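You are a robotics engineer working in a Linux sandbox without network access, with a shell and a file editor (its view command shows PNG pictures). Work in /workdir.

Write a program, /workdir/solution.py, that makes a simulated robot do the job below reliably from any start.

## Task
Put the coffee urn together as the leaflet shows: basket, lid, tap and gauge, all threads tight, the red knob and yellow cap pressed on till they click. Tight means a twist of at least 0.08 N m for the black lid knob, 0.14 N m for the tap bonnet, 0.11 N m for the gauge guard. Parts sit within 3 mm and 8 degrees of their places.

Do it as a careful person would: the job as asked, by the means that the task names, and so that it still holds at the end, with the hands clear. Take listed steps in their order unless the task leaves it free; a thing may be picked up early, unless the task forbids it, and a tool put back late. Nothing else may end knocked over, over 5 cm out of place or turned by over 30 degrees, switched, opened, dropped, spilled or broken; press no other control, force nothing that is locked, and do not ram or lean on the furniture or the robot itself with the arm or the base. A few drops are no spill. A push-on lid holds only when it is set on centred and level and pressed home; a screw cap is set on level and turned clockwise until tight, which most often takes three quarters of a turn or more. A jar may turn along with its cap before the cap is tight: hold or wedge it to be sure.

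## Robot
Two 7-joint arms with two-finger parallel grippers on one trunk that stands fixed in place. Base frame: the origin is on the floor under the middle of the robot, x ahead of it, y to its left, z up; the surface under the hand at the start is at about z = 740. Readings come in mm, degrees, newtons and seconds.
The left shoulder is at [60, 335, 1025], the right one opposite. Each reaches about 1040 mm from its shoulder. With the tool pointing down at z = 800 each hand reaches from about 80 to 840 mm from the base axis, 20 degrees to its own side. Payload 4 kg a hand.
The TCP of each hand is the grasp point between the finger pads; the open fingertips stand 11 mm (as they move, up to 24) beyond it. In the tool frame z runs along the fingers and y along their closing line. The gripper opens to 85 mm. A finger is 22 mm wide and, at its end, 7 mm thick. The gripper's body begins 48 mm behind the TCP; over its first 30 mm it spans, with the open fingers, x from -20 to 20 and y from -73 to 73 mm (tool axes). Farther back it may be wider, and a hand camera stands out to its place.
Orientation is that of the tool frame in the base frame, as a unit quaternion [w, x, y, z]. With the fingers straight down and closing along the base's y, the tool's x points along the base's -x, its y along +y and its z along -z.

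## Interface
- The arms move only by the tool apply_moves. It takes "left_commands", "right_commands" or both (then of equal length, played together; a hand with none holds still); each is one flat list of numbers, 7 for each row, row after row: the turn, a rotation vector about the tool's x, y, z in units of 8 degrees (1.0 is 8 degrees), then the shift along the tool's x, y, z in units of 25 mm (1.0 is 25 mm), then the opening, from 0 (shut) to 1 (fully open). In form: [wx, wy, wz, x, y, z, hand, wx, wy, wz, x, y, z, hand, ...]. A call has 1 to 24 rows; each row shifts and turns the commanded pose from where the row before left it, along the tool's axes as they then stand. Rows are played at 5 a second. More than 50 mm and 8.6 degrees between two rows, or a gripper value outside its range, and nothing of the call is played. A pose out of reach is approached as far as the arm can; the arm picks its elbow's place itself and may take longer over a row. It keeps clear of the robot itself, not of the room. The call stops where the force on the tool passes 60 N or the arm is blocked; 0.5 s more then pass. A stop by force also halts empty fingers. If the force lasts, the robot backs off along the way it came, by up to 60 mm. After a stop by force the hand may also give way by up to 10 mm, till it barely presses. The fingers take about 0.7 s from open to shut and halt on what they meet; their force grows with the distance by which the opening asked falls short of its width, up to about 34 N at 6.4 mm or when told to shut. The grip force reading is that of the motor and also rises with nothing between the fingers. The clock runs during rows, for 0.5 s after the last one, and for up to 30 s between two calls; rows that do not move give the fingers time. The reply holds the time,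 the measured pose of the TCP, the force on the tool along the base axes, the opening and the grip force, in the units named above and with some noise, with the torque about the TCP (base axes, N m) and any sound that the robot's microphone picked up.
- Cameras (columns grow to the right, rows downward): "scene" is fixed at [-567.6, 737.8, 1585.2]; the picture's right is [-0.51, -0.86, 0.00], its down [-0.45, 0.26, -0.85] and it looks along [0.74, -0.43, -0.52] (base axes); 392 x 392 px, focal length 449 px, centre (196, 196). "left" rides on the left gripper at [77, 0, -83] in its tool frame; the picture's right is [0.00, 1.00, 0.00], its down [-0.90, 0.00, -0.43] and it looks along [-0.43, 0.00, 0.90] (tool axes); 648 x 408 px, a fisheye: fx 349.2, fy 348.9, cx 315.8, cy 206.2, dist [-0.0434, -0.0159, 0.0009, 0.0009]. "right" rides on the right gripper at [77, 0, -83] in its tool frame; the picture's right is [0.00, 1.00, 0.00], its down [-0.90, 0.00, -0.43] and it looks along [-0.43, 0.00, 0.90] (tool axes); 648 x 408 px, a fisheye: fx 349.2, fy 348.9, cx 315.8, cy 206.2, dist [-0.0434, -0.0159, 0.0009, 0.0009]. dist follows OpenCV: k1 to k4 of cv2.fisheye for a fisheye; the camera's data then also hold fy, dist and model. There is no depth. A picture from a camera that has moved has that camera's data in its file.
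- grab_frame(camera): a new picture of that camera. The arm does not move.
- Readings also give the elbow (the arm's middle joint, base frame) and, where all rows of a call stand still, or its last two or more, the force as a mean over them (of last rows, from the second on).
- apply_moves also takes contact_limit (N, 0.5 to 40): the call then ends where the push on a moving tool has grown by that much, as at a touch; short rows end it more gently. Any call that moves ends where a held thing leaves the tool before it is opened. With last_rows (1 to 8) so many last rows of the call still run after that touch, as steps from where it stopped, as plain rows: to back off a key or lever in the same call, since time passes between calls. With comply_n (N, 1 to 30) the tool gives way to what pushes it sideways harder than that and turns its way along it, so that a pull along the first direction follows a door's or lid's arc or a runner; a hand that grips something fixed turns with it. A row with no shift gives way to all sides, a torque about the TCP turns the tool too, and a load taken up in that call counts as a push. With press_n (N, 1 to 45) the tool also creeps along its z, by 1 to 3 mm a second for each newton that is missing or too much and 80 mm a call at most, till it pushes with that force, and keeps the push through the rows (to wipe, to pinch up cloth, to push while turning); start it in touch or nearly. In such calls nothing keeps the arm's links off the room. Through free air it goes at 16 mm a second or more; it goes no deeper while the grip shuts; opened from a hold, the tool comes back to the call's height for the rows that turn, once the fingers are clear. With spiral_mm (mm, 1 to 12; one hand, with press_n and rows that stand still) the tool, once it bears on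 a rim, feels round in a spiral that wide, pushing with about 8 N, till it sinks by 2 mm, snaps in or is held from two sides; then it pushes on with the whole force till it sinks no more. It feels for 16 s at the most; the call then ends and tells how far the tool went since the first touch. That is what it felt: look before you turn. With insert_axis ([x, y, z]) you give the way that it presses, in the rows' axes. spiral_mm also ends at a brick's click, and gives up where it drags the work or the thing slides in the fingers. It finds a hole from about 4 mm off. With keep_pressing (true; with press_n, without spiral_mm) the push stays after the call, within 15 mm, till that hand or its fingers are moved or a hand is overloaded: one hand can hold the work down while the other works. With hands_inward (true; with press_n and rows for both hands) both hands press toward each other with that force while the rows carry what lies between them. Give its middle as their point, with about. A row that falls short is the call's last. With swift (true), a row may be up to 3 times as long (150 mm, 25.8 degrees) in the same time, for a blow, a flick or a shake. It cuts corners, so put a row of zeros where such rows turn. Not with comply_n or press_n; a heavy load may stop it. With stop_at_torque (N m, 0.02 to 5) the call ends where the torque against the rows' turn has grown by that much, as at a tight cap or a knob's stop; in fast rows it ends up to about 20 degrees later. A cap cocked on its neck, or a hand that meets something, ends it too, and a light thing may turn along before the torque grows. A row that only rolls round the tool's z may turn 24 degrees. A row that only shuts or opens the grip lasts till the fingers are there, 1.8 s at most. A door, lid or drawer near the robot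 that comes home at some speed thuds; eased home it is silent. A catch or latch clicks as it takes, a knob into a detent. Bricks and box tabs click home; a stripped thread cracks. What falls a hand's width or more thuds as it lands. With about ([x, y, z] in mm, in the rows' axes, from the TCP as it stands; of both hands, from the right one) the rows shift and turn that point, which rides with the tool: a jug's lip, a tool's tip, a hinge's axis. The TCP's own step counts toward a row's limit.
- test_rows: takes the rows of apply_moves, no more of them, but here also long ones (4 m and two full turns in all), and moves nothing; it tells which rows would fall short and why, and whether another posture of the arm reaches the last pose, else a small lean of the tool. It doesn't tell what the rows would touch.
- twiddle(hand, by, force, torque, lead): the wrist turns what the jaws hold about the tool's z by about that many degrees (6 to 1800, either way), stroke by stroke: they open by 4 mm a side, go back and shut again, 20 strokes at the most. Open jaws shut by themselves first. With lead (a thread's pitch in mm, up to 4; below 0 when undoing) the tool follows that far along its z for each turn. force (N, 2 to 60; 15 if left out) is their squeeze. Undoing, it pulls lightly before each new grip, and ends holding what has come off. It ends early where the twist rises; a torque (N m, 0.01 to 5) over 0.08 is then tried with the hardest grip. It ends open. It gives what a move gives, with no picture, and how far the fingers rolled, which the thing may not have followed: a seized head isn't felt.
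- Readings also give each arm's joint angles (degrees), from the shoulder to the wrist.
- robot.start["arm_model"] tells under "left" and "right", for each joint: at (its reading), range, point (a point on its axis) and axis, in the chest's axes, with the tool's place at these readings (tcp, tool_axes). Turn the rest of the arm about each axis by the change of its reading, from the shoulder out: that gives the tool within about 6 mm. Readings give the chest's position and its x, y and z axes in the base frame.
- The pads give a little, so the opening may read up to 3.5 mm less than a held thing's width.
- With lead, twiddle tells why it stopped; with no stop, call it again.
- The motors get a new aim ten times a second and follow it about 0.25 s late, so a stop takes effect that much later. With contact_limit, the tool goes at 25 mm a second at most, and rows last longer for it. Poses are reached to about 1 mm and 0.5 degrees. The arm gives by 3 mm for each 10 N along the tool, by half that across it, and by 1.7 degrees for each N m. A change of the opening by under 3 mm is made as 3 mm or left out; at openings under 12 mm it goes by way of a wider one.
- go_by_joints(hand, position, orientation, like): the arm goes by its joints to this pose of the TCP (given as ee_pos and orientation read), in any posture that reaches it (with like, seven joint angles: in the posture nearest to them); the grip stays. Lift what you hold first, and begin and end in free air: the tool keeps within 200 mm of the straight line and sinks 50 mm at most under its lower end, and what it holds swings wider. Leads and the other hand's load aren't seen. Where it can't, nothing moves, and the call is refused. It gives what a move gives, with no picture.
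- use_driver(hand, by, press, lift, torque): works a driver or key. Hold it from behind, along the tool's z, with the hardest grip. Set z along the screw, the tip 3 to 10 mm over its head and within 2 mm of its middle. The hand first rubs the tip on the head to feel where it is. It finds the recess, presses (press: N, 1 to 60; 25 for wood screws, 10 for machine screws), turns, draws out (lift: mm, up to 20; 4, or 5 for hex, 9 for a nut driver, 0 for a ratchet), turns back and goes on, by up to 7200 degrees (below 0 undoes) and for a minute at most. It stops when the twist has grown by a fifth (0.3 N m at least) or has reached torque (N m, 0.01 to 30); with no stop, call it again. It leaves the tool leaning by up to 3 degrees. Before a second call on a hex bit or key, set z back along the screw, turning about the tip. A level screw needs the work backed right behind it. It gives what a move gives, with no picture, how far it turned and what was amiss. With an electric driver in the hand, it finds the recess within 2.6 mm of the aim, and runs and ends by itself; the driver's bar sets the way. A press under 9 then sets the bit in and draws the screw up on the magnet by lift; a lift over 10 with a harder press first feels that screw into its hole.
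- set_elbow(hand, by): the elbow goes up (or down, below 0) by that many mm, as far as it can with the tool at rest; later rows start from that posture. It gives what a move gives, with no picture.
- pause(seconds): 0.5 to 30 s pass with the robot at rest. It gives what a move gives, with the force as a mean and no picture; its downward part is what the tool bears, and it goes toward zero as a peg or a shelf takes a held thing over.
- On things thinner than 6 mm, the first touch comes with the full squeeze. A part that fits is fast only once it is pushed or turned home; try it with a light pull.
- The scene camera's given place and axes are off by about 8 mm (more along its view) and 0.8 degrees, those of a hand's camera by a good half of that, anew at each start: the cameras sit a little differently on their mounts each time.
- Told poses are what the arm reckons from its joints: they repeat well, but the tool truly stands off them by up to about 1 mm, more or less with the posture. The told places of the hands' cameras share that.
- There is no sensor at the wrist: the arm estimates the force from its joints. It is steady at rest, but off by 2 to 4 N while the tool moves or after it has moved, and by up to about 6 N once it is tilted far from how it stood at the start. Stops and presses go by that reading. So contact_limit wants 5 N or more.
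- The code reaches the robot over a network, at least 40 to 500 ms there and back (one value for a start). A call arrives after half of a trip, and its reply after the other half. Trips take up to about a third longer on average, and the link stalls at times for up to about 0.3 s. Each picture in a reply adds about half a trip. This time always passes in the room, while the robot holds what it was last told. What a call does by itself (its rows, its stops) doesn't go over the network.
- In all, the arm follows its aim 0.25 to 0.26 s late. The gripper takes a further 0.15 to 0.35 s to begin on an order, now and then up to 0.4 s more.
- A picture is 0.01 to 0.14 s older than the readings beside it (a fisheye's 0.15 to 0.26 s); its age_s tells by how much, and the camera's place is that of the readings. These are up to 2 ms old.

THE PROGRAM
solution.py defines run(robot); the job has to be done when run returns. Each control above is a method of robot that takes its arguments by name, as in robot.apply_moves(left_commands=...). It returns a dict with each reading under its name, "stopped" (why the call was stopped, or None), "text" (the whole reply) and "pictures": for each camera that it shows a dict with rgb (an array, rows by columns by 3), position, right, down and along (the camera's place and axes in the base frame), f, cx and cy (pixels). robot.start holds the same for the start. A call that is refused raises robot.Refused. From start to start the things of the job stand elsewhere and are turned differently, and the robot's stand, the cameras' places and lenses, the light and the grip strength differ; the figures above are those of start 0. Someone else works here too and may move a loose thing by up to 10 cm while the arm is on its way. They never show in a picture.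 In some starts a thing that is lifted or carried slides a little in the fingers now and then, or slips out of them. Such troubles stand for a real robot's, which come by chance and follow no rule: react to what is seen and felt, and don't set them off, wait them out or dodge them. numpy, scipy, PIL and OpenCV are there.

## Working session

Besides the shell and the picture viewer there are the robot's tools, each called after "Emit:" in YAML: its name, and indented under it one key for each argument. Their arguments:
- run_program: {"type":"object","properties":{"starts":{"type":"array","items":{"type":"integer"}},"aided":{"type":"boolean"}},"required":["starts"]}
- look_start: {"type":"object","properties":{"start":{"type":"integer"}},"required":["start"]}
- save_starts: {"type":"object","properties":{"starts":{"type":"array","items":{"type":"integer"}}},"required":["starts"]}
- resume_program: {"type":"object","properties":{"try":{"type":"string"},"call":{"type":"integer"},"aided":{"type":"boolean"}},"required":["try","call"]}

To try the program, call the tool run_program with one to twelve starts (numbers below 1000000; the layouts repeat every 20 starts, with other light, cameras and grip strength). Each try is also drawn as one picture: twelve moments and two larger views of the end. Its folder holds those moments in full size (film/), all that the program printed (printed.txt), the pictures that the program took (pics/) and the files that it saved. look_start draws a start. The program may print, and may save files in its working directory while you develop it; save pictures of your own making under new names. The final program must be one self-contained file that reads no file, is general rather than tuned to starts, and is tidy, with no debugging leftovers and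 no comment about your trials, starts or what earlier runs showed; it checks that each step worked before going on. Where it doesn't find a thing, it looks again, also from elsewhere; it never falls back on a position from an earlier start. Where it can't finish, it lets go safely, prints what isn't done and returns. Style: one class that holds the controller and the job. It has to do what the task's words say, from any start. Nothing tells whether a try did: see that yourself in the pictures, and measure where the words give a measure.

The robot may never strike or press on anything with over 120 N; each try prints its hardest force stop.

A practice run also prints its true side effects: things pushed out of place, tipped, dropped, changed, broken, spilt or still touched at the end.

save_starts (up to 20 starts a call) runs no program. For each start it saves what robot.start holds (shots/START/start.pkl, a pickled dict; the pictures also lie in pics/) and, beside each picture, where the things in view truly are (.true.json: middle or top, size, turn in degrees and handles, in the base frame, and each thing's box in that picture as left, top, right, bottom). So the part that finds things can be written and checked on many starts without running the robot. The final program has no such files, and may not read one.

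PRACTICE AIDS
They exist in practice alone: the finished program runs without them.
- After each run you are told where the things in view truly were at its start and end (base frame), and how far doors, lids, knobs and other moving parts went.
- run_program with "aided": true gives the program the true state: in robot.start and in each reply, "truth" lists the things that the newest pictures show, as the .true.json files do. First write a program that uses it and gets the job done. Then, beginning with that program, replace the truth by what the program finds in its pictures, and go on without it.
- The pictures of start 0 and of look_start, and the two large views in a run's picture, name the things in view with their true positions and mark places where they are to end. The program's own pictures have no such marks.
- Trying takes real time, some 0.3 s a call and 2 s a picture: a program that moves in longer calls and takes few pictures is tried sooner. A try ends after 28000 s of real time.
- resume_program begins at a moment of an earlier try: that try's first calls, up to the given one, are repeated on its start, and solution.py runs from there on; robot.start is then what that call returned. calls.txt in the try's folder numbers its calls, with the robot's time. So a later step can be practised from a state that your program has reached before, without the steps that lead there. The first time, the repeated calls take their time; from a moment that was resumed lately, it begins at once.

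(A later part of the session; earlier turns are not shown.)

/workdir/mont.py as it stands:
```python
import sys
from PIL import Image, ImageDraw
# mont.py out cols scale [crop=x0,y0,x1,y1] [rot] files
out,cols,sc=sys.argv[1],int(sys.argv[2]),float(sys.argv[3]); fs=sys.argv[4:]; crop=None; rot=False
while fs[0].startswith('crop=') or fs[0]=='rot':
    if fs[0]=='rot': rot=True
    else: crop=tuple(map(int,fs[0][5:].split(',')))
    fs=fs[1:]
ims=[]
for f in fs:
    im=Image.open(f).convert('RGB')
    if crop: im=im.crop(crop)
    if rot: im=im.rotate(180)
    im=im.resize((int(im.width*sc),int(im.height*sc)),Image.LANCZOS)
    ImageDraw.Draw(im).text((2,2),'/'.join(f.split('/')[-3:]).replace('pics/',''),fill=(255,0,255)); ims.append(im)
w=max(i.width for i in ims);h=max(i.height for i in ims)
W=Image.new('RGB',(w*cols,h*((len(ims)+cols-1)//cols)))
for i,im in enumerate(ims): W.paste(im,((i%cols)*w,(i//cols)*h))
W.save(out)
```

```bash
cd /workdir && wc runs/047_start209/calls.txt && awk 'NR>=150 && NR<=330' runs/047_start209/calls.txt | cut -c1-170; ls runs/047_start209/pics | grep png | tr '\n' ' '
```

```text
  639  2556 14998 runs/047_start209/calls.txt
150 272.9 s apply_moves
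151 273.0 s grab_frame
152 276.7 s apply_moves
153 277.7 s apply_moves
154 280.9 s apply_moves
155 280.9 s grab_frame
156 282.4 s apply_moves
157 282.6 s grab_frame
158 285.7 s apply_moves
159 285.8 s grab_frame
160 286.6 s apply_moves
161 288.8 s apply_moves
162 290.6 s apply_moves
163 291.4 s apply_moves
164 292.5 s apply_moves
165 296.1 s apply_moves
166 297.1 s apply_moves
167 297.2 s grab_frame
168 298.1 s apply_moves
169 299.3 s apply_moves
170 304.7 s apply_moves
171 309.9 s apply_moves
172 311.3 s apply_moves
173 312.1 s apply_moves
174 314.1 s apply_moves
175 314.1 s grab_frame
176 317.5 s apply_moves
177 318.5 s apply_moves
178 321.5 s apply_moves
179 322.5 s apply_moves
180 322.6 s grab_frame
181 324.0 s apply_moves
182 325.0 s apply_moves
183 325.1 s grab_frame
184 328.2 s apply_moves
185 328.2 s grab_frame
186 329.1 s apply_moves
187 331.3 s apply_moves
188 332.9 s apply_moves
189 333.7 s apply_moves
190 335.1 s apply_moves
191 338.8 s apply_moves
192 339.8 s apply_moves
193 339.9 s grab_frame
194 341.5 s apply_moves
195 342.7 s apply_moves
196 347.4 s apply_moves
197 348.4 s apply_moves
198 349.9 s apply_moves
199 351.2 s apply_moves
200 352.1 s apply_moves
201 353.8 s apply_moves
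202 353.9 s grab_frame
203 357.5 s apply_moves
204 358.5 s apply_moves
205 358.6 s grab_frame
206 360.0 s apply_moves
207 360.1 s grab_frame
208 362.9 s apply_moves
209 363.0 s grab_frame
210 363.9 s apply_moves
211 366.0 s apply_moves
212 367.9 s apply_moves
213 368.7 s apply_moves
214 370.1 s apply_moves
215 374.1 s apply_moves
216 374.2 s grab_frame
217 375.3 s apply_moves
218 376.5 s apply_moves
219 381.1 s apply_moves
220 382.1 s apply_moves
221 383.3 s apply_moves
222 384.7 s apply_moves
223 385.5 s apply_moves
224 387.5 s apply_moves
225 387.6 s grab_frame
226 391.1 s apply_moves
227 392.1 s apply_moves
228 395.1 s apply_moves
229 396.1 s apply_moves
230 396.1 s grab_frame
231 398.4 s apply_moves
232 398.5 s grab_frame
233 401.7 s apply_moves
234 401.8 s grab_frame
235 402.7 s apply_moves
236 404.9 s apply_moves
237 406.4 s apply_moves
238 407.2 s apply_moves
239 408.6 s apply_moves
240 412.7 s apply_moves
241 412.8 s grab_frame
242 414.1 s apply_moves
243 415.3 s apply_moves
244 417.7 s apply_moves
245 419.1 s apply_moves
246 419.9 s apply_moves
247 421.6 s apply_moves
248 421.7 s grab_frame
249 425.0 s apply_moves
250 426.0 s apply_moves
251 429.4 s apply_moves
252 430.4 s apply_moves
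253 430.5 s grab_frame
254 433.4 s apply_moves
255 434.4 s apply_moves
256 434.5 s grab_frame
257 435.9 s apply_moves
258 436.0 s grab_frame
259 438.6 s apply_moves
260 438.6 s grab_frame
261 439.5 s apply_moves
262 441.7 s apply_moves
263 443.1 s apply_moves
264 443.9 s apply_moves
265 445.3 s apply_moves
266 449.6 s apply_moves
267 450.6 s apply_moves
268 450.6 s grab_frame
269 452.1 s apply_moves
270 453.3 s apply_moves
271 455.2 s apply_moves
272 456.2 s apply_moves
273 457.6 s apply_moves
274 458.6 s apply_moves
275 460.1 s apply_moves
276 461.1 s apply_moves
277 462.5 s apply_moves
278 463.5 s apply_moves
279 465.0 s apply_moves
280 465.9 s apply_moves
281 467.4 s apply_moves
282 468.6 s apply_moves
283 470.4 s apply_moves
284 471.4 s apply_moves
285 471.5 s grab_frame
286 473.0 s apply_moves
287 474.2 s apply_moves
288 476.1 s apply_moves
289 477.1 s apply_moves
290 478.7 s apply_moves
291 479.7 s apply_moves
292 481.1 s apply_moves
293 482.1 s apply_moves
294 483.5 s apply_moves
295 484.4 s apply_moves
296 485.9 s apply_moves
297 486.8 s apply_moves
298 488.3 s apply_moves
299 489.3 s apply_moves
300 490.7 s apply_moves
301 491.7 s apply_moves
302 493.1 s apply_moves
303 494.3 s apply_moves
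304 497.6 s apply_moves
305 498.6 s apply_moves
306 498.6 s grab_frame
307 500.8 s apply_moves
308 500.8 s grab_frame
309 503.0 s apply_moves
310 503.1 s grab_frame
311 508.2 s apply_moves
312 509.1 s apply_moves
313 511.6 s apply_moves
314 513.2 s apply_moves
315 514.0 s apply_moves
316 515.6 s apply_moves
317 517.0 s apply_moves
318 517.8 s apply_moves
319 519.2 s apply_moves
320 520.4 s apply_moves
321 523.8 s apply_moves
322 523.8 s grab_frame
323 527.0 s apply_moves
324 527.1 s grab_frame
325 528.6 s apply_moves
326 528.7 s grab_frame
327 531.3 s apply_moves
328 531.4 s grab_frame
329 532.3 s apply_moves
330 534.4 s apply_moves
000_left.png 000_right.png 000_scene.png 005_right.png 008_right.png 010_right.png 012_right.png 015_right.png 017_right.png 021_right.png 023_right.png 026_right.png 028_right.png 031_right.png 033_right.png 036_right.png 038_right.png 043_left.png 046_left.png 048_left.png 051_left.png 053_left.png 055_left.png 058_left.png 060_left.png 064_left.png 066_left.png 069_left.png 071_left.png 074_left.png 076_left.png 080_right.png 082_right.png 084_right.png 087_right.png 103_right.png 105_right.png 108_right.png 126_right.png 128_right.png 130_right.png 132_right.png 134_right.png 137_right.png 139_right.png 141_right.png 145_left.png 147_left.png 149_left.png 151_left.png 153_left.png 155_left.png 159_left.png 161_left.png 163_left.png 171_left.png 180_left.png 184_right.png 186_right.png 189_right.png 197_right.png 206_right.png 212_left.png 215_left.png 217_left.png 226_left.png 235_left.png 239_left.png 241_left.png 243_left.png 250_left.png 260_left.png 265_right.png 268_right.png 270_right.png 277_right.png 285_right.png 290_left.png 293_left.png 295_left.png 297_left.png 306_left.png 324_left.png 346_left.png 348_left.png 350_left.png 363_left.png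 365_left.png 367_left.png 369_left.png 381_left.png 383_left.png 385_left.png 387_left.png 394_left.png 411_left.png 432_left.png 434_left.png 436_left.png 448_left.png 451_left.png 454_left.png 456_left.png 467_left.png 469_left.png 471_left.png 474_left.png 486_left.png 488_left.png 490_left.png 493_left.png 505_left.png 508_left.png 510_left.png 512_left.png 523_left.png 525_left.png 527_left.png 529_left.png 541_left.png 543_left.png 545_left.png 547_left.png 558_left.png 562_left.png 564_left.png 566_left.png 577_left.png 579_left.png 581_left.png 583_left.png 595_left.png 597_left.png 599_left.png 601_left.png 603_left.png 605_left.png 607_left.png 609_left.png 611_left.png 613_left.png 615_left.png 617_left.png 619_left.png 622_left.png 624_left.png 626_left.png 628_left.png 630_left.png 632_left.png 634_left.png 637_left.png 639_left.png 641_left.png 643_left.png 645_left.png 648_left.png 650_left.png 653_left.png 655_left.png 657_left.png 659_left.png 661_left.png 664_left.png 666_left.png 668_left.png 670_left.png 673_left.png 676_left.png 679_left.png 681_left.png 
```

```bash
cd /workdir && P=runs/047_start209/pics; python3 mont.py tmp/m1.png 3 0.8 $P/285_right.png $P/290_left.png $P/293_left.png $P/295_left.png $P/297_left.png $P/306_left.png $P/324_left.png $P/346_left.png $P/348_left.png; cat $P/306_left.json; cat src/p3_arm.py
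```

```text
{"position": [487.5, -20.6, 1140.2], "right": [-0.6401, -0.7684, 0.0021], "down": [-0.6942, 0.5794, 0.4272], "along": [-0.3294, 0.272, -0.9042], "f": 349.2, "cx": 315.8, "cy": 206.2, "fy": 348.9, "dist": [-0.0434, -0.0159, 0.0009, 0.0009], "model": "fisheye", "age_s": 0.201}class UrnAssembly:
    """The controller and the job."""

    def __init__(self, robot):
        self.robot = robot
        self.state = dict(robot.start)
        self.opening = {hand: FULL_OPENING for hand in HANDS}
        self.mount = {hand: np.zeros(6) for hand in HANDS}
        self.aim = {hand: (self.place(hand), self.axes(hand)) for hand in HANDS}
        self.held = {hand: None for hand in HANDS}
        self.loose = {}
        self.guesses = {}
        self.maybe_toppled = set(OFTEN_LYING)
        self.fitted = []
        self.left_there = []
        self.screwed = 0.0
        self.sites = {}
        self.sites_in_doubt = False
        self.tap_side = 0.0
        self.sounds = ""
        self.misses = []
        self.spots_used = []
        self.origin = None

    # ---------------------------------------------------------------- arms

    def call(self, control, **arguments):
        reply = getattr(self.robot, control)(**arguments)
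        self.state.update(reply)
        if reply.get("heard"):
            self.sounds += str(reply["heard"])
        return reply

    def place(self, hand):
        return np.array(self.state[hand + "_ee_pos"], float)

    def axes(self, hand):
        w, x, y, z = self.state[hand + "_orientation"]
        return Rotation.from_quat([x, y, z, w]).as_matrix()

    def width(self, hand):
        return float(self.state[hand + "_gripper_width"])

    @staticmethod
    def posture(hand, place, axes):
        """The arm at a pose with its elbow up: the shoulder-to-wrist span, the tool's skew from the arm's plane,
        the last two joints' angles and the elbow. Only a tool in that plane can bend on through the straight."""
        reach = place - WRIST * axes[:, 2] - SHOULDER[hand]
        span = np.linalg.norm(reach)
        along, d = reach / span, min(span, UPPER_ARM + FOREARM - 1)
        a = (d * d + UPPER_ARM ** 2 - FOREARM ** 2) / (2 * d)
        elbow = a * along + np.sqrt(max(UPPER_ARM ** 2 - a * a, 0.0)) * unit(UP - along[2] * along)
        forearm = unit(reach - elbow) @ axes
        skew, bend, roll = wrap(bearing(axes[:, 1]) + 90 - bearing(reach)), np.arccos(forearm[2]), bearing(forearm)
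        if abs(skew) < 35:
            bend, roll = np.copysign(bend, forearm[0]), skew
        return SimpleNamespace(span=span, skew=skew, bend=np.degrees(bend), roll=-SIDE[hand] * roll,
                               elbow=SHOULDER[hand] + elbow)

    def under_shelf(self, place, axes):
        """How far the wrist may still go up or ahead before it nears the shelf over the table."""
        wrist = place - WRIST * axes[:, 2]
        return np.inf if self.origin is None else self.origin[0] + SHELF_EDGE + SHELF_HEIGHT - 80 - wrist[0] - wrist[2]

    def wall(self, hand):
        """How far to a hand's side the wall stands."""
        return WALLS[hand] + SIDE[hand] * self.origin[1]

    def ease(self, hand, place, axes):
        """How far a pose is from the arm's limits; below zero it is not to be asked for."""
        arm, lean = self.posture(hand, place, axes), np.linalg.norm(swing(-UP, axes[:, 2]))
        wrist = max(min(2 * (arm.bend - 15), 125 - abs(arm.roll), 3 * (50 - lean)), 45 - 2.5 * abs(arm.skew))
        return min(726 - arm.span, arm.span - 275, 2 * (106 - abs(arm.bend)), wrist, 10 + self.under_shelf(place, axes))

    def raise_elbow(self, hand):
        """Brings the elbow back up if it has swung aside, where it could meet the room."""
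        if self.posture(hand, self.place(hand), self.axes(hand)).elbow[2] - self.state[hand + "_elbow"][2] > 30:
            self.call("set_elbow", hand=hand, by=400)

    def line(self, hand, start, goal, step, turn=8.0):
        """Poses on the straight way to a goal, rolling round the side that the wrist allows."""
        ends = []
        for _, axes in (start, goal):
            lean = swing(-UP, axes[:, 2])
            ends.append((lean, bearing(turned(-lean) @ axes[:, 0])))
        (lean0, heading0), (lean1, heading1) = ends
        roll = wrap(heading1 - heading0)
        if abs(roll) > 20:
            now = self.posture(hand, *start).roll
            if np.linalg.norm(start[0] - self.place(hand)) < 2 or abs(now) > 150:
                now += 360 * round((self.state[hand + "_joint angles"][6] - now) / 360)
            allowed = -SIDE[hand] * (self.posture(hand, *goal).roll - now)
            roll += 360 * round((allowed - roll) / 360)
        count = int(np.ceil(max(np.linalg.norm(goal[0] - start[0]) / step,
                                (abs(roll) + np.linalg.norm(lean1 - lean0)) / turn, 1)))
        return [(start[0] + t * (goal[0] - start[0]),
                 turned(lean0 + t * (lean1 - lean0)) @ facing(heading0 + t * roll))
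                for t in np.arange(1, count + 1) / count]

    def follow(self, paths, wait=0, **options):
        """Plays lists of poses, one for each hand named; returns why it stopped, or None."""
        rows = {}
        for hand, poses in paths.items():
            place, axes = self.aim[hand]
            self.aim[hand] = poses[-1]
            rows[hand] = []
            for p, r in list(poses) + [poses[-1]] * wait:
                rows[hand].append(np.round([*rotvec_of(axes.T @ r) / 8, *(axes.T @ (p - place)) / 25,
                                            self.opening[hand] / FULL_OPENING], 7))
                place, axes = p, r
        for first in range(0, len(rows[hand]), 24):
            commands = {h + "_commands": np.ravel(r[first:first + 24]).tolist() for h, r in rows.items()}
            if self.call("apply_moves", **commands, **options)["stopped"]:
                for hand in paths:
                    self.anchor(hand)
                return self.state["stopped"]
        return None

    def anchor(self, hand):
        """Takes the measured pose for the commanded one."""
        self.aim[hand] = self.place(hand), self.axes(hand)

    def move(self, hand, place=None, axes=None, opening=None, step=35.0, wait=0, **options):
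        start = self.aim[hand]
        if opening is not None:
            self.opening[hand] = float(np.clip(opening, 0, FULL_OPENING))
        goal = start[0] if place is None else place, start[1] if axes is None else axes
        return self.follow({hand: self.line(hand, start, goal, step)}, wait, **options)

    def set_jaws(self, hand, opening):
        """Opens or shuts the fingers and waits till they are at rest."""
        self.move(hand, opening=opening, wait=1)
        for _ in range(6):
            before = self.width(hand)
            if not self.move(hand) and abs(self.width(hand) - before) < 0.9:
                break

    def holds(self, hand):
        return self.width(hand) > 2.5 and self.state[hand + "_finger_force"] > 1.5

    def home(self, hand):
        """Takes an arm, by its joints, to an elbow-up posture over its own side of the table."""
        place, axes = vec(420, 290 * SIDE[hand], 1110), facing(-120 * SIDE[hand])
        x, y, z, w = Rotation.from_matrix(axes).as_quat()
        self.call("go_by_joints", hand=hand, position=place.tolist(), orientation=[w, x, y, z],
                  like=[5, 8, 0, 88, 0, 84, 112])
        self.anchor(hand)

    # ---------------------------------------------------------------- ways through the room

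    def standing(self):
        """The urn's fixtures and the parts on them, with their feet."""
        steps = self.fitted + [step for step in self.left_there if not self.held[step.hand]]
        return [*self.sites.items(), *((step.part, at_height(self.sites[step.site], step.seat)) for step in steps)]

    def posts(self, but=None, furniture=np.vstack([BIN, PEGS])):
        """What is known to stand on the table, as upright cylinders: rows of x, y, top and radius."""
        things = [(part, *pose) for part, pose in self.loose.items() if part is not but]
        things += [(shape, foot, UP) for shape, foot in self.standing()]
        rows = [(0.0, 0.0, 0.0, 0.0)] if self.origin is None else list(furniture + [*self.origin, 0, 0])
        if self.sites:
            rows += [(*(self.sites[URN] + 95 * toward(self.tap_side + turn))[:2], 935.0, 22.0) for turn in (-90, 90)]
        for part, foot, axis in things:
            for middle, radius in part.slices(foot, axis):
                rows.append((*middle[:2], middle[2] + radius * np.hypot(*axis[:2]), radius))
        return np.array(rows)

    def place_urn(self, urn, tap_side):
        self.tap_side = wrap(tap_side)
        self.sites = {fixture: fixture_foot(fixture, urn, tap_side) for fixture in SITES}

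    @staticmethod
    def bulk(opening, grip=None):
        """A hand and what it holds as balls in the tool's axes: rows of x, y, z and radius."""
        tip, gap = fingertip(opening), opening / 2
        half = [(6, gap + 3, tip - 5, 5), (-6, gap + 3, tip - 5, 5), (0, gap + 6, tip - 22, 11),
                (0, gap + 16, tip - 46, 16), (0, 50, -62, 19), (0, 22, -72, 26), (77, 10, -94, 25)]
        balls = half + [(x, -y, z, r) for x, y, z, r in half]
        balls += [(40, 0, -108, 26), (0, 0, -110, 42), (0, 0, -160, 45), (0, 0, -220, 55), (0, 0, -300, 85)]
        if grip:
            across = frame_about(grip.axis, vec(0, 1, 0))
            for middle, radius in grip.part.slices(grip.foot, grip.axis):
                balls += [(*p, 3) for p in middle + radius * circle(int(radius / 4) + 3) @ across.T]
        return np.array(balls, float)

    @staticmethod
    def clearance(balls, posts, poses):
        points = np.concatenate([place + balls[:, :3] @ axes.T for place, axes in poses])
        aside = np.linalg.norm(points[:, None, :2] - posts[:, :2], axis=2) - posts[:, 3]
        above = points[:, 2:] - posts[:, 2]
        gaps = np.where((aside > 0) & (above > 0), np.hypot(aside, above), np.maximum(aside, above))
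        return float((gaps.min(1) - np.tile(balls[:, 3], len(poses))).min())

    def room(self, hand, balls, posts, poses):
        """The least gap between a hand and the things or the wall."""
        outmost = max((SIDE[hand] * (place[1] + balls[:, :3] @ axes[1]) + balls[:, 3]).max() for place, axes in poses)
        return min(self.clearance(balls, posts, poses), self.wall(hand) - 10 - outmost)

    def within_reach(self, hand, place, axes):
        """The place, drawn inward on its level as far as the shelf and the arm's length ask."""
        place = place + vec(min(self.under_shelf(place, axes), 0.0), 0, 0)
        wrist = place - WRIST * axes[:, 2] - SHOULDER[hand]
        room = np.sqrt(max(REACH ** 2 - wrist[2] ** 2, 0.0))
        return place - max(np.hypot(*wrist[:2]) - room, 0.0) * unit(at_height(wrist, 0))

    def ascent(self, hand, place, axes, height):
        """The poses by which the tool rises from a pose to a height: straight up, then inward if need be."""
        wrist = place - WRIST * axes[:, 2] - SHOULDER[hand]
        headroom = np.sqrt(max(REACH ** 2 - wrist[0] ** 2 - wrist[1] ** 2, 0.0)) - wrist[2]
        top = at_height(place, max(height, place[2]))
        over = place + UP * np.clip(min(headroom, self.under_shelf(place, axes)), 0, top[2] - place[2])
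        return [(place, axes), (over, axes), (self.within_reach(hand, top, axes), axes)]

    def travel(self, hand, place, axes, opening=None):
        """Goes up, across and down to a pose, and comes to rest there."""
        self.raise_elbow(hand)
        start = self.aim[hand]
        if opening is not None:
            self.opening[hand] = opening
        balls, posts = self.bulk(max(self.opening[hand], self.width(hand)), self.held[hand]), self.posts()
        drop = max((balls[:, 3] - balls[:, :3] @ r[2]).max() for r in (start[1], axes))
        close = apart(start[0], place) < 130 and np.trace(start[1].T @ axes) > 2.9
        ways = []
        for lift in range(0, 200, 15):
            height = lift + (max(start[0][2], place[2]) if close else CRUISE + drop)
            rise, fall = self.ascent(hand, *start, height), self.ascent(hand, place, axes, height)[::-1]
            corners = rise[1:] + fall[:2]
            room = min(self.clearance(balls, posts, [a, *self.line(hand, a, b, 12.0)])
                       for a, b in zip(corners, corners[1:]))
            ways.append((room - lift / 50, rise, fall))
            if room > 22:
                break
        _, rise, fall = max(ways, key=lambda way: way[0])
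        across = self.line(hand, rise[-1], fall[0], 35.0)
        up, down = ([pose for a, b in zip(leg, leg[1:]) if np.linalg.norm(a[0] - b[0]) > 0.01
                     for pose in self.line(hand, a, b, 25.0)] for leg in (rise, fall))
        stop = self.follow({hand: up + across + down}, wait=1)
        if stop:
            raise Setback(f"the {hand} arm was stopped on its way ({stop})")
        if np.linalg.norm(self.place(hand) - place) > 1.3:
            self.anchor(hand)
            self.move(hand, place, axes, wait=1)

    def park(self, hand):
        self.travel(hand, vec(400, 400 * SIDE[hand], 1080), facing(0))
```

View /workdir/tmp/m1.png

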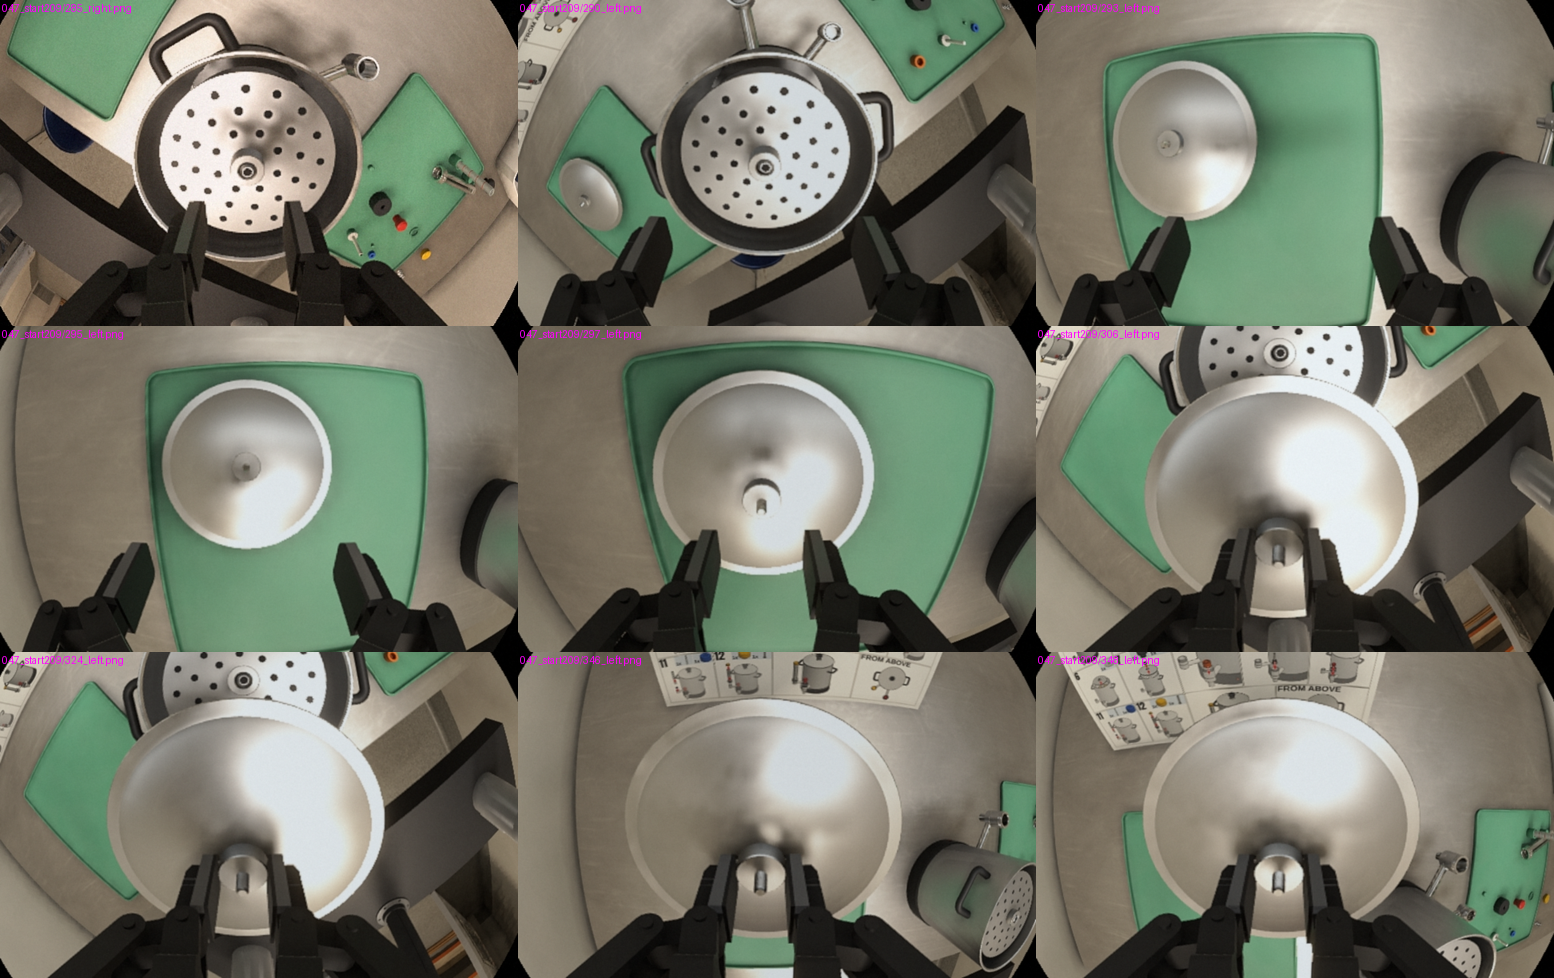

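```bash
cd /workdir && cat src/p0_head.py && cat src/p2_vision.py
```

```text
"""Assembles the coffee urn as its leaflet shows.

Lengths are in mm, angles in degrees, forces in N. A heading is the direction, in the base frame, in
which a tool's x axis (the side of its camera) points.
"""
from dataclasses import dataclass
from types import SimpleNamespace

import cv2
import numpy as np
from scipy.optimize import least_squares, minimize
from scipy.spatial.transform import Rotation

HANDS = ("left", "right")
OTHER = {"left": "right", "right": "left"}
UP = np.array([0.0, 0.0, 1.0])
TABLE = 740.0
TRAY, TRAY_RIM = 745.0, 752.0

SHOULDER = {"left": np.array([60.0, 335.0, 1025.0]), "right": np.array([60.0, -335.0, 1025.0])}
UPPER_ARM, FOREARM, WRIST = 420.8, 314.4, 309.5
SIDE = {"left": 1.0, "right": -1.0}
REACH = 720.0
FULL_OPENING = 85.0
CRUISE = 890.0

CAMERA_PLACE = np.array([76.8, 0.0, -82.5])
CAMERA_AXES = np.array([[0.0, -0.90259, -0.43051], [1.0, 0.0, 0.0], [0.0, -0.43051, 0.90259]])


class Setback(Exception):
    """Something did not go as planned; the step may be tried again."""


class Unfinished(Exception):
    """The job cannot go on."""


def vec(*values):
    return np.array(values, float)


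def unit(v):
    return v / (np.linalg.norm(v, axis=-1, keepdims=True) + 1e-12)


def toward(angle):
    return vec(np.cos(np.radians(angle)), np.sin(np.radians(angle)), 0.0)


def bearing(v):
    return float(np.degrees(np.arctan2(v[1], v[0])))


def wrap(angle, period=360.0):
    return (angle + period / 2) % period - period / 2


def at_height(point, z):
    return vec(point[0], point[1], z)


def apart(a, b):
    return float(np.hypot(a[0] - b[0], a[1] - b[1]))


def turned(rotvec):
    return Rotation.from_rotvec(rotvec, degrees=True).as_matrix()


def rotvec_of(matrix):
    return Rotation.from_matrix(matrix).as_rotvec(degrees=True)


def swing(a, b):
    """The shortest rotation that takes direction a to direction b, as a rotation vector."""
    axis = np.cross(a, b)
    return unit(axis) * np.degrees(np.arctan2(np.linalg.norm(axis), np.dot(a, b)))


def facing(heading, pitch=0.0):
    """Tool axes with the fingers down, pitched away from the camera's side."""
    x = toward(heading)
    return np.column_stack([x, np.cross(-UP, x), -UP]) @ turned([0.0, -pitch, 0.0])


def fingertip(opening):
    """How far the fingertips stand beyond the TCP."""
    return float(np.sqrt(57.5 ** 2 - (opening / 2 - 5.7) ** 2) - 33.4)


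# -------------------------------------------------------------------- cameras

def view_of(picture, place, opening, mount):
    """A hand camera's picture with the tool's pose and the maps that the searches read."""
    u, _, vt = np.linalg.svd(np.column_stack([picture[key] for key in ("right", "down", "along")]))
    axes = u @ vt @ CAMERA_AXES.T
    view = SimpleNamespace(
        place=(place + np.array(picture["position"]) - axes @ CAMERA_PLACE) / 2, axes=axes, opening=opening,
        focal=vec(picture["f"], picture["fy"]), middle=vec(picture["cx"], picture["cy"]) - 0.5,
        bend=np.array(picture["dist"]), maps={},
        image=cv2.GaussianBlur(np.asarray(picture["rgb"], np.float32), (0, 0), 0.7))
    mount_camera(view, mount)
    view.free = ~hand_mask(view)
    return view


def mount_camera(view, mount):
    """Places a view's camera; mount is its shift and turn, in the tool's axes, from where it is told."""
    view.eye = view.place + view.axes @ (CAMERA_PLACE + mount[:3])
    view.lens = view.axes @ turned(mount[3:]) @ CAMERA_AXES


def fisheye(view, angle):
    return angle * np.polyval([*view.bend[::-1], 1.0], angle * angle)


def project(view, points):
    q = (points - view.eye) @ view.lens
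    off = np.hypot(q[..., 0], q[..., 1]) + 1e-9
    angle = np.minimum(np.arctan2(off, q[..., 2]), 1.4)
    return q[..., :2] * (fisheye(view, angle) / off)[..., None] * view.focal + view.middle


def sight(view, pixels):
    m = (np.asarray(pixels, float) - view.middle) / view.focal
    off = np.linalg.norm(m, axis=-1, keepdims=True) + 1e-9
    angle = off.copy()
    for _ in range(8):
        angle *= off / fisheye(view, angle)
    return np.concatenate([m * np.sin(angle) / off, np.cos(angle)], -1) @ view.lens.T


def on_level(view, pixels, z):
    rays = sight(view, pixels)
    return view.eye + rays * (z - view.eye[2]) / np.minimum(rays[..., 2:], -0.05)


def at_pixels(image, pixels):
    """An image's values at pixels, zero outside it."""
    u, v = np.moveaxis(np.round(pixels).astype(int), -1, 0)
    within = (u >= 0) & (v >= 0) & (u < image.shape[1]) & (v < image.shape[0])
    values = image[np.where(within, v, 0), np.where(within, u, 0)]
    return values * within.reshape(within.shape + (1,) * (image.ndim - 2))


def fill_hull(mask, pixels):
    hull = cv2.convexHull(np.round(np.clip(pixels, -2000, 2000) * 8).astype(np.int32))
    cv2.fillConvexPoly(mask, hull, 1, shift=3)


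def hand_mask(view):
    """The pixels that show the fingers, or lie beyond the lens."""
    mask = np.zeros(view.image.shape[:2], np.uint8)
    tip, gap = fingertip(view.opening), view.opening / 2
    links = [(10, [(gap, tip), (gap + 8, tip), (gap + 15, tip - 10), (gap, tip - 38), (gap + 17, tip - 38)]),
             (14, [(gap + 2, tip - 36), (gap + 17, tip - 33), (gap + 2, tip - 55), (gap + 32, tip - 44),
                   (gap + 34, tip - 58)]),
             (20, [(gap + 2, tip - 46), (gap + 15, tip - 44), (6, -70), (20, -80)]),
             (14, [(gap + 22, tip - 47), (gap + 33, tip - 47), (72, -75), (30, -80)])]
    for half, section in links:
        corners = np.array([(x, y, z) for x in (-half, half) for y, z in section])
        corners = (corners[:, None] + corners[None]).reshape(-1, 3) / 2
        for side in (-1, 1):
            fill_hull(mask, project(view, view.place + (corners * [1, side, 1]) @ view.axes.T))
    rows, columns = np.indices(mask.shape)
    mask[np.hypot(columns - view.middle[0], rows - view.middle[1]) > 0.95 * view.focal[0]] = 1
    mask[[0, -1]] = mask[:, [0, -1]] = 1
    return cv2.dilate(mask, np.ones((5, 5), np.uint8)) > 0


def edge_map(view):
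    """For each pixel, the doubled angle of the edge through it, as a vector of length 1 at clear edges."""
    image = np.sqrt(view.image + 8)
    gx, gy = (cv2.Sobel(image, cv2.CV_32F, dx, 1 - dx, scale=1 / 8) for dx in (1, 0))
    strength = (gx * gx + gy * gy).sum(2)
    floor = 0.02 + 4 * np.median(strength[view.free])
    return np.dstack([(gx * gx - gy * gy).sum(2), 2 * (gx * gy).sum(2)]) / (strength + floor)[..., None]


def detail_map(view):
    """For each pixel, a vector of length 1 where there is fine detail, and of length 0 on a bare floor."""
    image = np.sqrt(view.image + 8)
    fine = cv2.GaussianBlur(((image - cv2.GaussianBlur(image, (0, 0), 1.2)) ** 2).sum(2), (0, 0), 1.2) ** 1.5
    return np.dstack([fine / (fine + (0.012 + 5 * np.median(fine[view.free]) ** (2 / 3)) ** 1.5), 0 * fine])


def blurred(view, kind, blur):
    """One of those two maps, blurred, and blank where the picture shows the hand."""
    if kind not in view.maps:
        view.maps[kind] = (kind(view) * view.free[..., None]).astype(np.float32)
    if (kind, blur) not in view.maps:
        view.maps[kind, blur] = cv2.GaussianBlur(view.maps[kind], (0, 0), blur)
    return view.maps[kind, blur]


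def ramp(values, low, high):
    return np.clip((values - low) / (high - low), 0, 1)


def colour_map(view, colour):
    """How well each pixel fits a colour, from 0 to 1."""
    if colour not in view.maps:
        hue, saturation, value = cv2.split(cv2.cvtColor(view.image / 255, cv2.COLOR_RGB2HSV))
        green = ramp(abs(wrap(hue - 135)), 65, 45) * ramp(saturation, 0.1, 0.22)
        if colour in HUES:
            middle, spread, least = HUES[colour]
            fit = ramp(abs(wrap(hue - middle)), spread + 6, spread) * ramp(saturation, least, least + 0.14)
        else:
            tray = np.median(np.append(saturation[green > 0.9], 0.3))
            plain = (1 - green * ramp(saturation / tray, 0.65, 0.9)) * ramp(saturation, 0.6, 0.4)
            light = value / np.percentile(value[view.free], 70)
            fit = {"green": green, "black": ramp(light, 0.8, 0.62), "white": plain * ramp(light, 0.5, 0.75),
                   "steel": 0.25 + 0.75 * cv2.dilate(plain * ramp(value, 0.08, 0.2), np.ones((3, 3))),
                   "mirror": np.ones_like(hue)}[colour]
        view.maps[colour] = (fit * view.free).astype(np.float32)
    return view.maps[colour]


def sample(image, pixels):
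    """An image's values between pixels, zero outside it."""
    values = cv2.remap(image, pixels.reshape(1, -1, 2).astype(np.float32), None, cv2.INTER_LINEAR)
    return values.reshape(pixels.shape[:-1] + image.shape[2:])


# -------------------------------------------------------------------- turned shapes in a picture

FAINT, CLEAR = 0.2, 0.33
SLIDES = np.eye(6)[:2]
SHIFTS = np.diag([1.0, 1.0, 2.0, 0.0, 0.0, 0.0])[:3]


def frame_about(axis, toward_eye):
    """Axes with z along a shape's axis and x toward the eye."""
    across = toward_eye - (toward_eye @ axis) * axis + vec(1e-6, 2e-6, 3e-6)
    x = unit(across - (across @ axis) * axis)
    return np.column_stack([x, np.cross(axis, x), axis])


def unhidden(shape, points, eye):
    """Which points the shape itself leaves in sight; all is in the shape's own axes."""
    steps = np.geomspace(0.8, 2 * shape.radius + shape.height, 40)[:, None, None]
    path = points + steps * unit(eye - points)
    cells = np.stack([np.hypot(path[..., 0], path[..., 1]), path[..., 2]], -1) * SECTION_SCALE
    covered = at_pixels(shape.section, cells).any(0)
    return ~covered & (points[:, 2] >= shape.shown_from)


def skin_of(shape, foot, axis, eye):
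    """Points of a turned shape's surface that are in sight, as offsets from its foot."""
    frame = frame_about(axis, eye - foot)
    return shape.skin[unhidden(shape, shape.skin, (eye - foot) @ frame)] @ frame.T


def edges_of(shape, foot, axis, eye):
    """Points on the edges that a turned shape shows, as offsets from its foot, and their directions."""
    frame = frame_about(axis, eye - foot)
    eye = (eye - foot) @ frame
    points, tangents = [shape.ring_points], [shape.ring_tangents]
    for (r0, z0), (r1, z1) in zip(shape.profile, shape.profile[1:]):
        if z1 - z0 > 2.5:
            cosine = (r0 + (eye[2] - z0) * (r1 - r0) / (z1 - z0)) / (eye[0] + 1e-6)
            if abs(cosine) < 0.97:
                count = int((z1 - z0) / shape.spacing * eye[0] / np.linalg.norm(eye)) + 1
                share = (np.arange(count)[:, None] + 0.5) / count
                for sine in vec(-1, 1) * np.sqrt(1 - cosine ** 2):
                    low, high = vec(r0 * cosine, r0 * sine, z0), vec(r1 * cosine, r1 * sine, z1)
                    points.append(low + share * (high - low))
                    tangents.append(unit(high - low) + 0 * share)
    points, tangents = np.concatenate(points), np.concatenate(tangents)
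    shown = unhidden(shape, points, eye)
    return points[shown] @ frame.T, tangents[shown] @ frame.T


def outline(view, shape, foot, axis):
    """The pixels round a shape's outline, in turn."""
    round_about = circle(30) @ frame_about(axis, view.eye - foot).T
    rings = project(view, foot + shape.profile[:, :1, None] * round_about + shape.profile[:, 1:, None] * axis)
    corner = rings.min((0, 1)) - 1
    rings = 2 * (rings - corner)
    mask = np.zeros(rings.max((0, 1)).astype(int)[::-1] + 3, np.uint8)
    for low, high in zip(rings, rings[1:]):
        fill_hull(mask, np.concatenate([low, high]))
    return max(cv2.findContours(mask, cv2.RETR_EXTERNAL, cv2.CHAIN_APPROX_NONE)[0], key=len)[:, 0] / 2 + corner


def hide(view, shape, foot, axis):
    """Leaves out of a view what a shape covers."""
    pixels = np.round(outline(view, shape, foot, axis)).astype(np.int32)
    mask = cv2.fillPoly(np.zeros(view.free.shape, np.uint8), [pixels], 1)
    covered = cv2.dilate(mask, np.ones((5, 5), np.uint8)) > 0
    for image in (view.free, *view.maps.values()):
        image[covered] = 0


def doubled(normals):
    u, v = normals.T
    return np.column_stack([u * u - v * v, 2 * u * v])


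def edge_cue(view, shape, foot, axis):
    """A shape's edges as a cue: a map, layers of points (from the foot) at which it is read, the weights
    with which the layers add up, and the direction of the edge at each point."""
    points, tangents = edges_of(shape, foot, axis, view.eye)
    here, ahead = project(view, foot + np.stack([points, points + 0.2 * tangents]))
    normals = -doubled(unit(ahead - here))
    return edge_map, points[None], normals[None], normals


def outline_cue(view, shape, foot, axis):
    """Detail just inside a shape's outline and none just outside, as a cue."""
    pixels = outline(view, shape, foot, axis)
    normals = unit(np.roll(pixels, -4, 0) - np.roll(pixels, 4, 0))[::3, ::-1] * [-1, 1]
    layers = pixels[::3] + vec(0.5, 6.0)[:, None, None] * normals
    points = on_level(view, layers, middle_of(shape, foot, axis)[2]) - foot
    return detail_map, points, np.multiply.outer([1, -1], np.tile([1, 0], (len(normals), 1))), doubled(normals)


def cue_for(axis):
    """Edges place a standing shape best; a lying one shows too many lines of its own."""
    return edge_cue if abs(axis[2]) > 0.9 else outline_cue


def balanced(fits, normals):
    """The mean fit of a cue's points, with half the weight on those whose direction fits worst."""
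    main = unit(normals.sum(0))
    kinds = np.maximum(normals @ np.array([main, -main, [-main[1], main[0]], [main[1], -main[0]]]).T + 0.1, 0)
    return (fits.mean(-1) + (fits @ (kinds / (kinds.sum(0) + 1e-6))).min(-1)) / 2


def agreement(view, shape, foot, axis, blur=0.7, cue=edge_cue):
    """How well a picture bears a pose out (up to 1), and the share of the cue that it could show."""
    kind, points, weights, normals = cue(view, shape, foot, axis)
    pixels, skin = project(view, foot + points), project(view, foot + skin_of(shape, foot, axis, view.eye))
    seen, skin_seen = at_pixels(view.free, pixels).all(0), at_pixels(view.free, skin)
    if seen.sum() < 8 or not skin_seen.any():
        return 0.0, 0.0
    fit = balanced((sample(blurred(view, kind, blur), pixels) * weights).sum((0, 2))[seen], normals[seen])
    return float(fit * sample(colour_map(view, shape.colour), skin)[skin_seen].mean()), float(seen.mean())


def refine(views, shape, foot, axis, freedom, blurs=(2.0, 0.7)):
    """Moves a pose, by the rows of freedom (a shift and a turn about the middle), to where it fits best."""
    freedom = np.array(freedom, float)
    for blur in blurs:
        half = axis * shape.height / 2
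        cues = [(view, *cue_for(axis)(view, shape, foot, axis)) for view in views]

        def misfit(amounts):
            change = amounts @ freedom
            turn = turned(change[3:]).T
            total = 0.0
            for view, kind, points, weights, normals in cues:
                pixels = project(view, foot + half + change[:3] + (points - half) @ turn)
                total -= (sample(blurred(view, kind, blur), pixels) * weights).sum() / len(normals)
            return total

        simplex = np.vstack([np.zeros(len(freedom)), np.eye(len(freedom)) * blur])
        change = minimize(misfit, simplex[0], method="Nelder-Mead",
                          options={"initial_simplex": simplex, "xatol": 0.04 * blur, "fatol": 1.0}).x @ freedom
        axis = turned(change[3:]) @ axis
        foot = foot + half + change[:3] - axis * shape.height / 2
    return foot, axis


def scan(view, shape, level, axes, wanted, count):
    """The likeliest poses of a shape whose middle is on a level, with one of the axes, where wanted(places)."""
    scale = view.focal[0] / max(view.eye[2] - level, 60.0)
    stride = int(np.clip(round(scale * shape.radius / 9), 1 if len(axes) == 1 else 2, 4))
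    pad, tile, cue = 200, 54 if len(axes) == 1 else 108, cue_for(axes[0])
    image = blurred(view, edge_map if cue is edge_cue else detail_map, max(0.7 * stride, 1.0))
    image, colours = np.pad(image.view(np.complex64)[..., 0], pad), np.pad(colour_map(view, shape.colour), pad)
    found = []
    for top, left in np.ndindex(-(-view.free.shape[0] // tile), -(-view.free.shape[1] // tile)):
        grid = np.mgrid[left * tile:(left + 1) * tile:stride, top * tile:(top + 1) * tile:stride].T
        places = on_level(view, grid, level)
        keep = wanted(places) & at_pixels(view.free, grid)
        if not keep.any():
            continue
        rows, columns = np.nonzero(keep)
        row, column = int(rows.mean()), int(columns.mean())

        def values(source, offsets):
            """A map at offsets from each kept place, reckoned along one row and one column of the tile."""
            across, down = (project(view, line[:, None] + offsets) for line in (places[row], places[:, column]))
            across, down = (np.round(p).astype(int) @ [1, source.shape[1]] for p in (across + pad, down - down[row]))
            return source.take(across[columns] + down[rows], mode="clip")

        best = []
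        for axis in axes:
            half = axis * shape.height / 2
            foot = places[row, column] - half
            _, points, weights, normals = cue(view, shape, foot, axis)
            pick = np.linspace(0, len(normals) - 1, 70).astype(int)
            fits = sum((values(image, layer[pick] - half) * (weight[pick] @ [1, -1j]).astype(np.complex64)).real
                       for layer, weight in zip(points, weights))
            skin = skin_of(shape, foot, axis, view.eye)
            score = balanced(fits, normals[pick]) * values(colours, skin[::len(skin) // 16 + 1] - half).mean(1)
            best.append((score.max(), places[keep][score.argmax()] - half, axis))
        found += sorted(best, key=lambda entry: -entry[0])[:2]
    return [entry[1:] for entry in sorted(found, key=lambda entry: -entry[0])[:count]]


def support(views, shape, foot, axis):
    """How well the pictures together bear out that a loose part has a pose."""
    scores, shares = np.array([agreement(view, shape, foot, axis, cue=cue)
                               for view in views for cue in (edge_cue, outline_cue)]).T
    coiled = shape in TOP_COILS and abs(axis[2]) < 0.9  # from the side, a spring's outline is broken up
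    return float(scores @ shares ** 2 / max((shares ** 2).sum(), 1.6)) * (1.4 if coiled else 1.0)


def floor_at(views, shape, foot, axis):
    """The height of what a thing stands on: the green tray or the table."""
    green = []
    for view in views:
        pixels = project(view, foot + outline_cue(view, shape, foot, axis)[1][1])
        places = on_level(view, pixels, TRAY)
        beside = np.any([near(middle, radius + 25)(places) for middle, radius in shape.slices(foot, axis)], 0)
        green += list(sample(colour_map(view, "green"), pixels)[beside & at_pixels(view.free, pixels)])
    return TRAY if sum(green) > 0.35 * len(green) else TABLE


def roughness(view, points):
    """How much detail shows at points: near 0 on a bare floor, 1 where they are not in the picture."""
    pixels = project(view, points)
    detail = at_pixels(blurred(view, detail_map, 0.7), pixels)[..., 0]
    return np.where(at_pixels(view.free, pixels), ramp(detail, 0.2, 0.9), 1)


def rim_gaps(view, middle):
    """Tells how far places about a point are from the tray's rim."""
    corner, size = middle[:2] - 120, 240
    grid = np.meshgrid(*(corner[:, None] + np.arange(size)))
    pixels = project(view, np.dstack([*grid, np.full((size, size), TRAY_RIM)]))
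    green = np.uint8(at_pixels(colour_map(view, "green"), pixels) > 0.4)
    green = cv2.morphologyEx(green, cv2.MORPH_OPEN, np.ones((7, 7)))
    tray = np.zeros_like(green)
    patches, _ = cv2.findContours(green, cv2.RETR_EXTERNAL, cv2.CHAIN_APPROX_SIMPLE)
    for patch in sorted(patches, key=cv2.contourArea)[-1:]:
        fill_hull(tray, patch)
    inward = cv2.distanceTransform(tray | ~at_pixels(view.free, pixels), cv2.DIST_L2, 5)
    gaps = cv2.distanceTransform(np.uint8((tray == 0) | (inward > 4)), cv2.DIST_L2, 5)
    return lambda places: at_pixels(gaps, np.clip(places[..., :2] - corner, 0, size - 1))


def freedom_of(axis):
    """The ways in which a thing may be shifted on its floor."""
    if abs(axis[2]) > 0.9:
        return SLIDES
    return [[*(2 * unit(at_height(axis, 0))), 0, 0, 0], [*unit(np.cross(UP, axis)), 0, 0, 0], [0, 0, 0, 0, 0, 1.5]]


def search(views, shape, wanted, toppled, count=3):
    """Poses of a loose part as (support, foot, axis), the best first."""
    attitudes = [([UP], shape.height / 2, 1.0)]
    if toppled and shape.radius < 30:
        slope, height = shape.lying()
        turns = circle(max(int(shape.height / 2), 18))
        attitudes.append((turns * np.cos(slope) + UP * np.sin(slope), height, 1.0))
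        if not shape.reversible:
            attitudes.append(([-UP], shape.height / 2, 0.85))
    found = []
    for axes, height, weight in attitudes:
        for view in views:
            poses = scan(view, shape, TRAY - 2 + height, axes, wanted, count)
            if len(axes) > 1:
                poses += [(foot + axis * shape.height * [1, 1, 0], axis * [-1, -1, 1]) for foot, axis in poses[:2]]
            for foot, axis in poses:
                middle = foot + axis * shape.height / 2
                middle = on_level(view, project(view, middle), floor_at([view], shape, foot, axis) + height)
                showing = [v for v in views if v is view or at_pixels(v.free, project(v, middle[None]))[0]]
                pose = refine(showing, shape, middle - axis * shape.height / 2, axis, freedom_of(axis))
                if wanted(middle_of(shape, *pose)[None])[0]:
                    found.append((weight * support(showing, shape, *pose), *pose))
    best = []
    for entry in sorted(found, key=lambda entry: -entry[0]):
        if all(apart(middle_of(shape, *entry[1:]), middle_of(shape, *other[1:])) > 12 for other in best):
            best.append(entry)
    return best


def confirm(views, shape, foot, axis):
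    """How well two pictures both bear out a pose, as (support, foot, axis). They may give it another height."""
    def rated(pose):
        low, high = sorted(support([view], shape, *pose) for view in views)
        return min((low + high) / 2, 1.5 * low) * (1.25 if shape is GUARD and abs(axis[2]) < 0.9 else 1.0), *pose

    level = rated(refine(views, shape, foot, axis, freedom_of(axis)))
    free = rated(refine(views, shape, foot, axis, [*freedom_of(axis), SHIFTS[2]], (3.0, 1.5, 0.7)))
    rise = free[1][2] - foot[2]
    return free if free[0] > 1.1 * level[0] and 3 < abs(rise) and -7 < rise < 15 and free[1][2] > TABLE - 2 else level


def middle_of(shape, foot, axis):
    return foot + axis * shape.height / 2


def mount_from(views, mark, foot):
    """How a camera sits on its hand, from views of a flat part that stands near foot, at that height."""
    mount, face = np.zeros(6), UP * mark.profile[2, 1]
    for first in (True, False):
        pixels = []
        for view in views:
            mount_camera(view, mount)
            guesses = first and scan(view, mark, foot[2] + mark.height / 2, [UP], near(foot, 45), 1)
            seen, _ = refine([view], mark, guesses[0][0] if guesses else foot, UP, SHIFTS, (3.0, 1.5, 0.7))
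            pixels.append(project(view, seen + face))

        def misfit(unknowns):
            for view in views:
                mount_camera(view, unknowns[:6])
            point = at_height(unknowns[6:], foot[2]) + face
            return np.concatenate([*(project(view, point) - pixel for view, pixel in zip(views, pixels)),
                                   unknowns[:6] * [0.02, 0.02, 0.02, 0.2, 0.2, 0.2]])

        fit = least_squares(misfit, [*mount, *foot[:2]], loss="soft_l1", f_scale=0.3)
        mount, foot = fit.x[:6], at_height(fit.x[6:], foot[2])
    print('calib', mount, foot, abs(fit.fun[:-6]).round(2))  # DEV
    return mount, np.percentile(abs(fit.fun[:-6]), 75)


def near(place, distance):
    return lambda places: np.linalg.norm((places - place)[..., :2], axis=-1) < distance


def locate(view, shape, guess, distance):
    """The likeliest foot of an upright shape on the level of a guess and near it, as (support, foot)."""
    starts = scan(view, shape, guess[2] + shape.height / 2, [UP], near(guess, distance), 3)
    feet = [refine([view], shape, foot, UP, SLIDES, (2.5, 0.7))[0] for foot, _ in [(guess, UP), *starts]]
    scored = [(agreement(view, shape, foot, UP)[0], foot) for foot in feet]
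    return max(scored, key=lambda entry: entry[0] - 0.1 * apart(entry[1], guess) / distance)


def handle_side(view, urn):
    """The direction, up to a half turn, in which the urn's black handles stand out."""
    shade = np.log(view.image.mean(2) + 10)

    def contrast(side):
        gains = []
        for turn in (0, 180):
            middle, along = at_height(urn + HANDLE_REACH * toward(side + turn), HANDLE_HEIGHT), toward(side + turn + 90)
            bar = middle + np.outer(np.arange(-27, 28, 3), along)
            on, beside = project(view, bar), project(view, bar + 9 * toward(side + turn))
            seen = at_pixels(view.free, on) & at_pixels(view.free, beside)
            gains.append(np.clip(sample(shade, beside) - sample(shade, on), -0.6, 0.6) * seen)
        return np.mean(gains)

    return max(np.arange(0.0, 180.0, 1.0), key=contrast)


def fixtures_in(view, urn, side):
    """How well a picture shows the tap and the socket about a side of the urn, and at which side it does best."""
    def score(angle):
        return np.mean([agreement(view, fixture, fixture_foot(fixture, urn, angle), UP, 1.2)[0]
                        for fixture in (TAP, SOCKET)])

    return max((score(angle), wrap(angle)) for angle in side + np.arange(-8, 8.1, 0.5))


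def fixture_foot(fixture, urn, tap_side):
    reach, turn, z = SITES[fixture]
    return at_height(urn + reach * toward(tap_side + turn), z)
```

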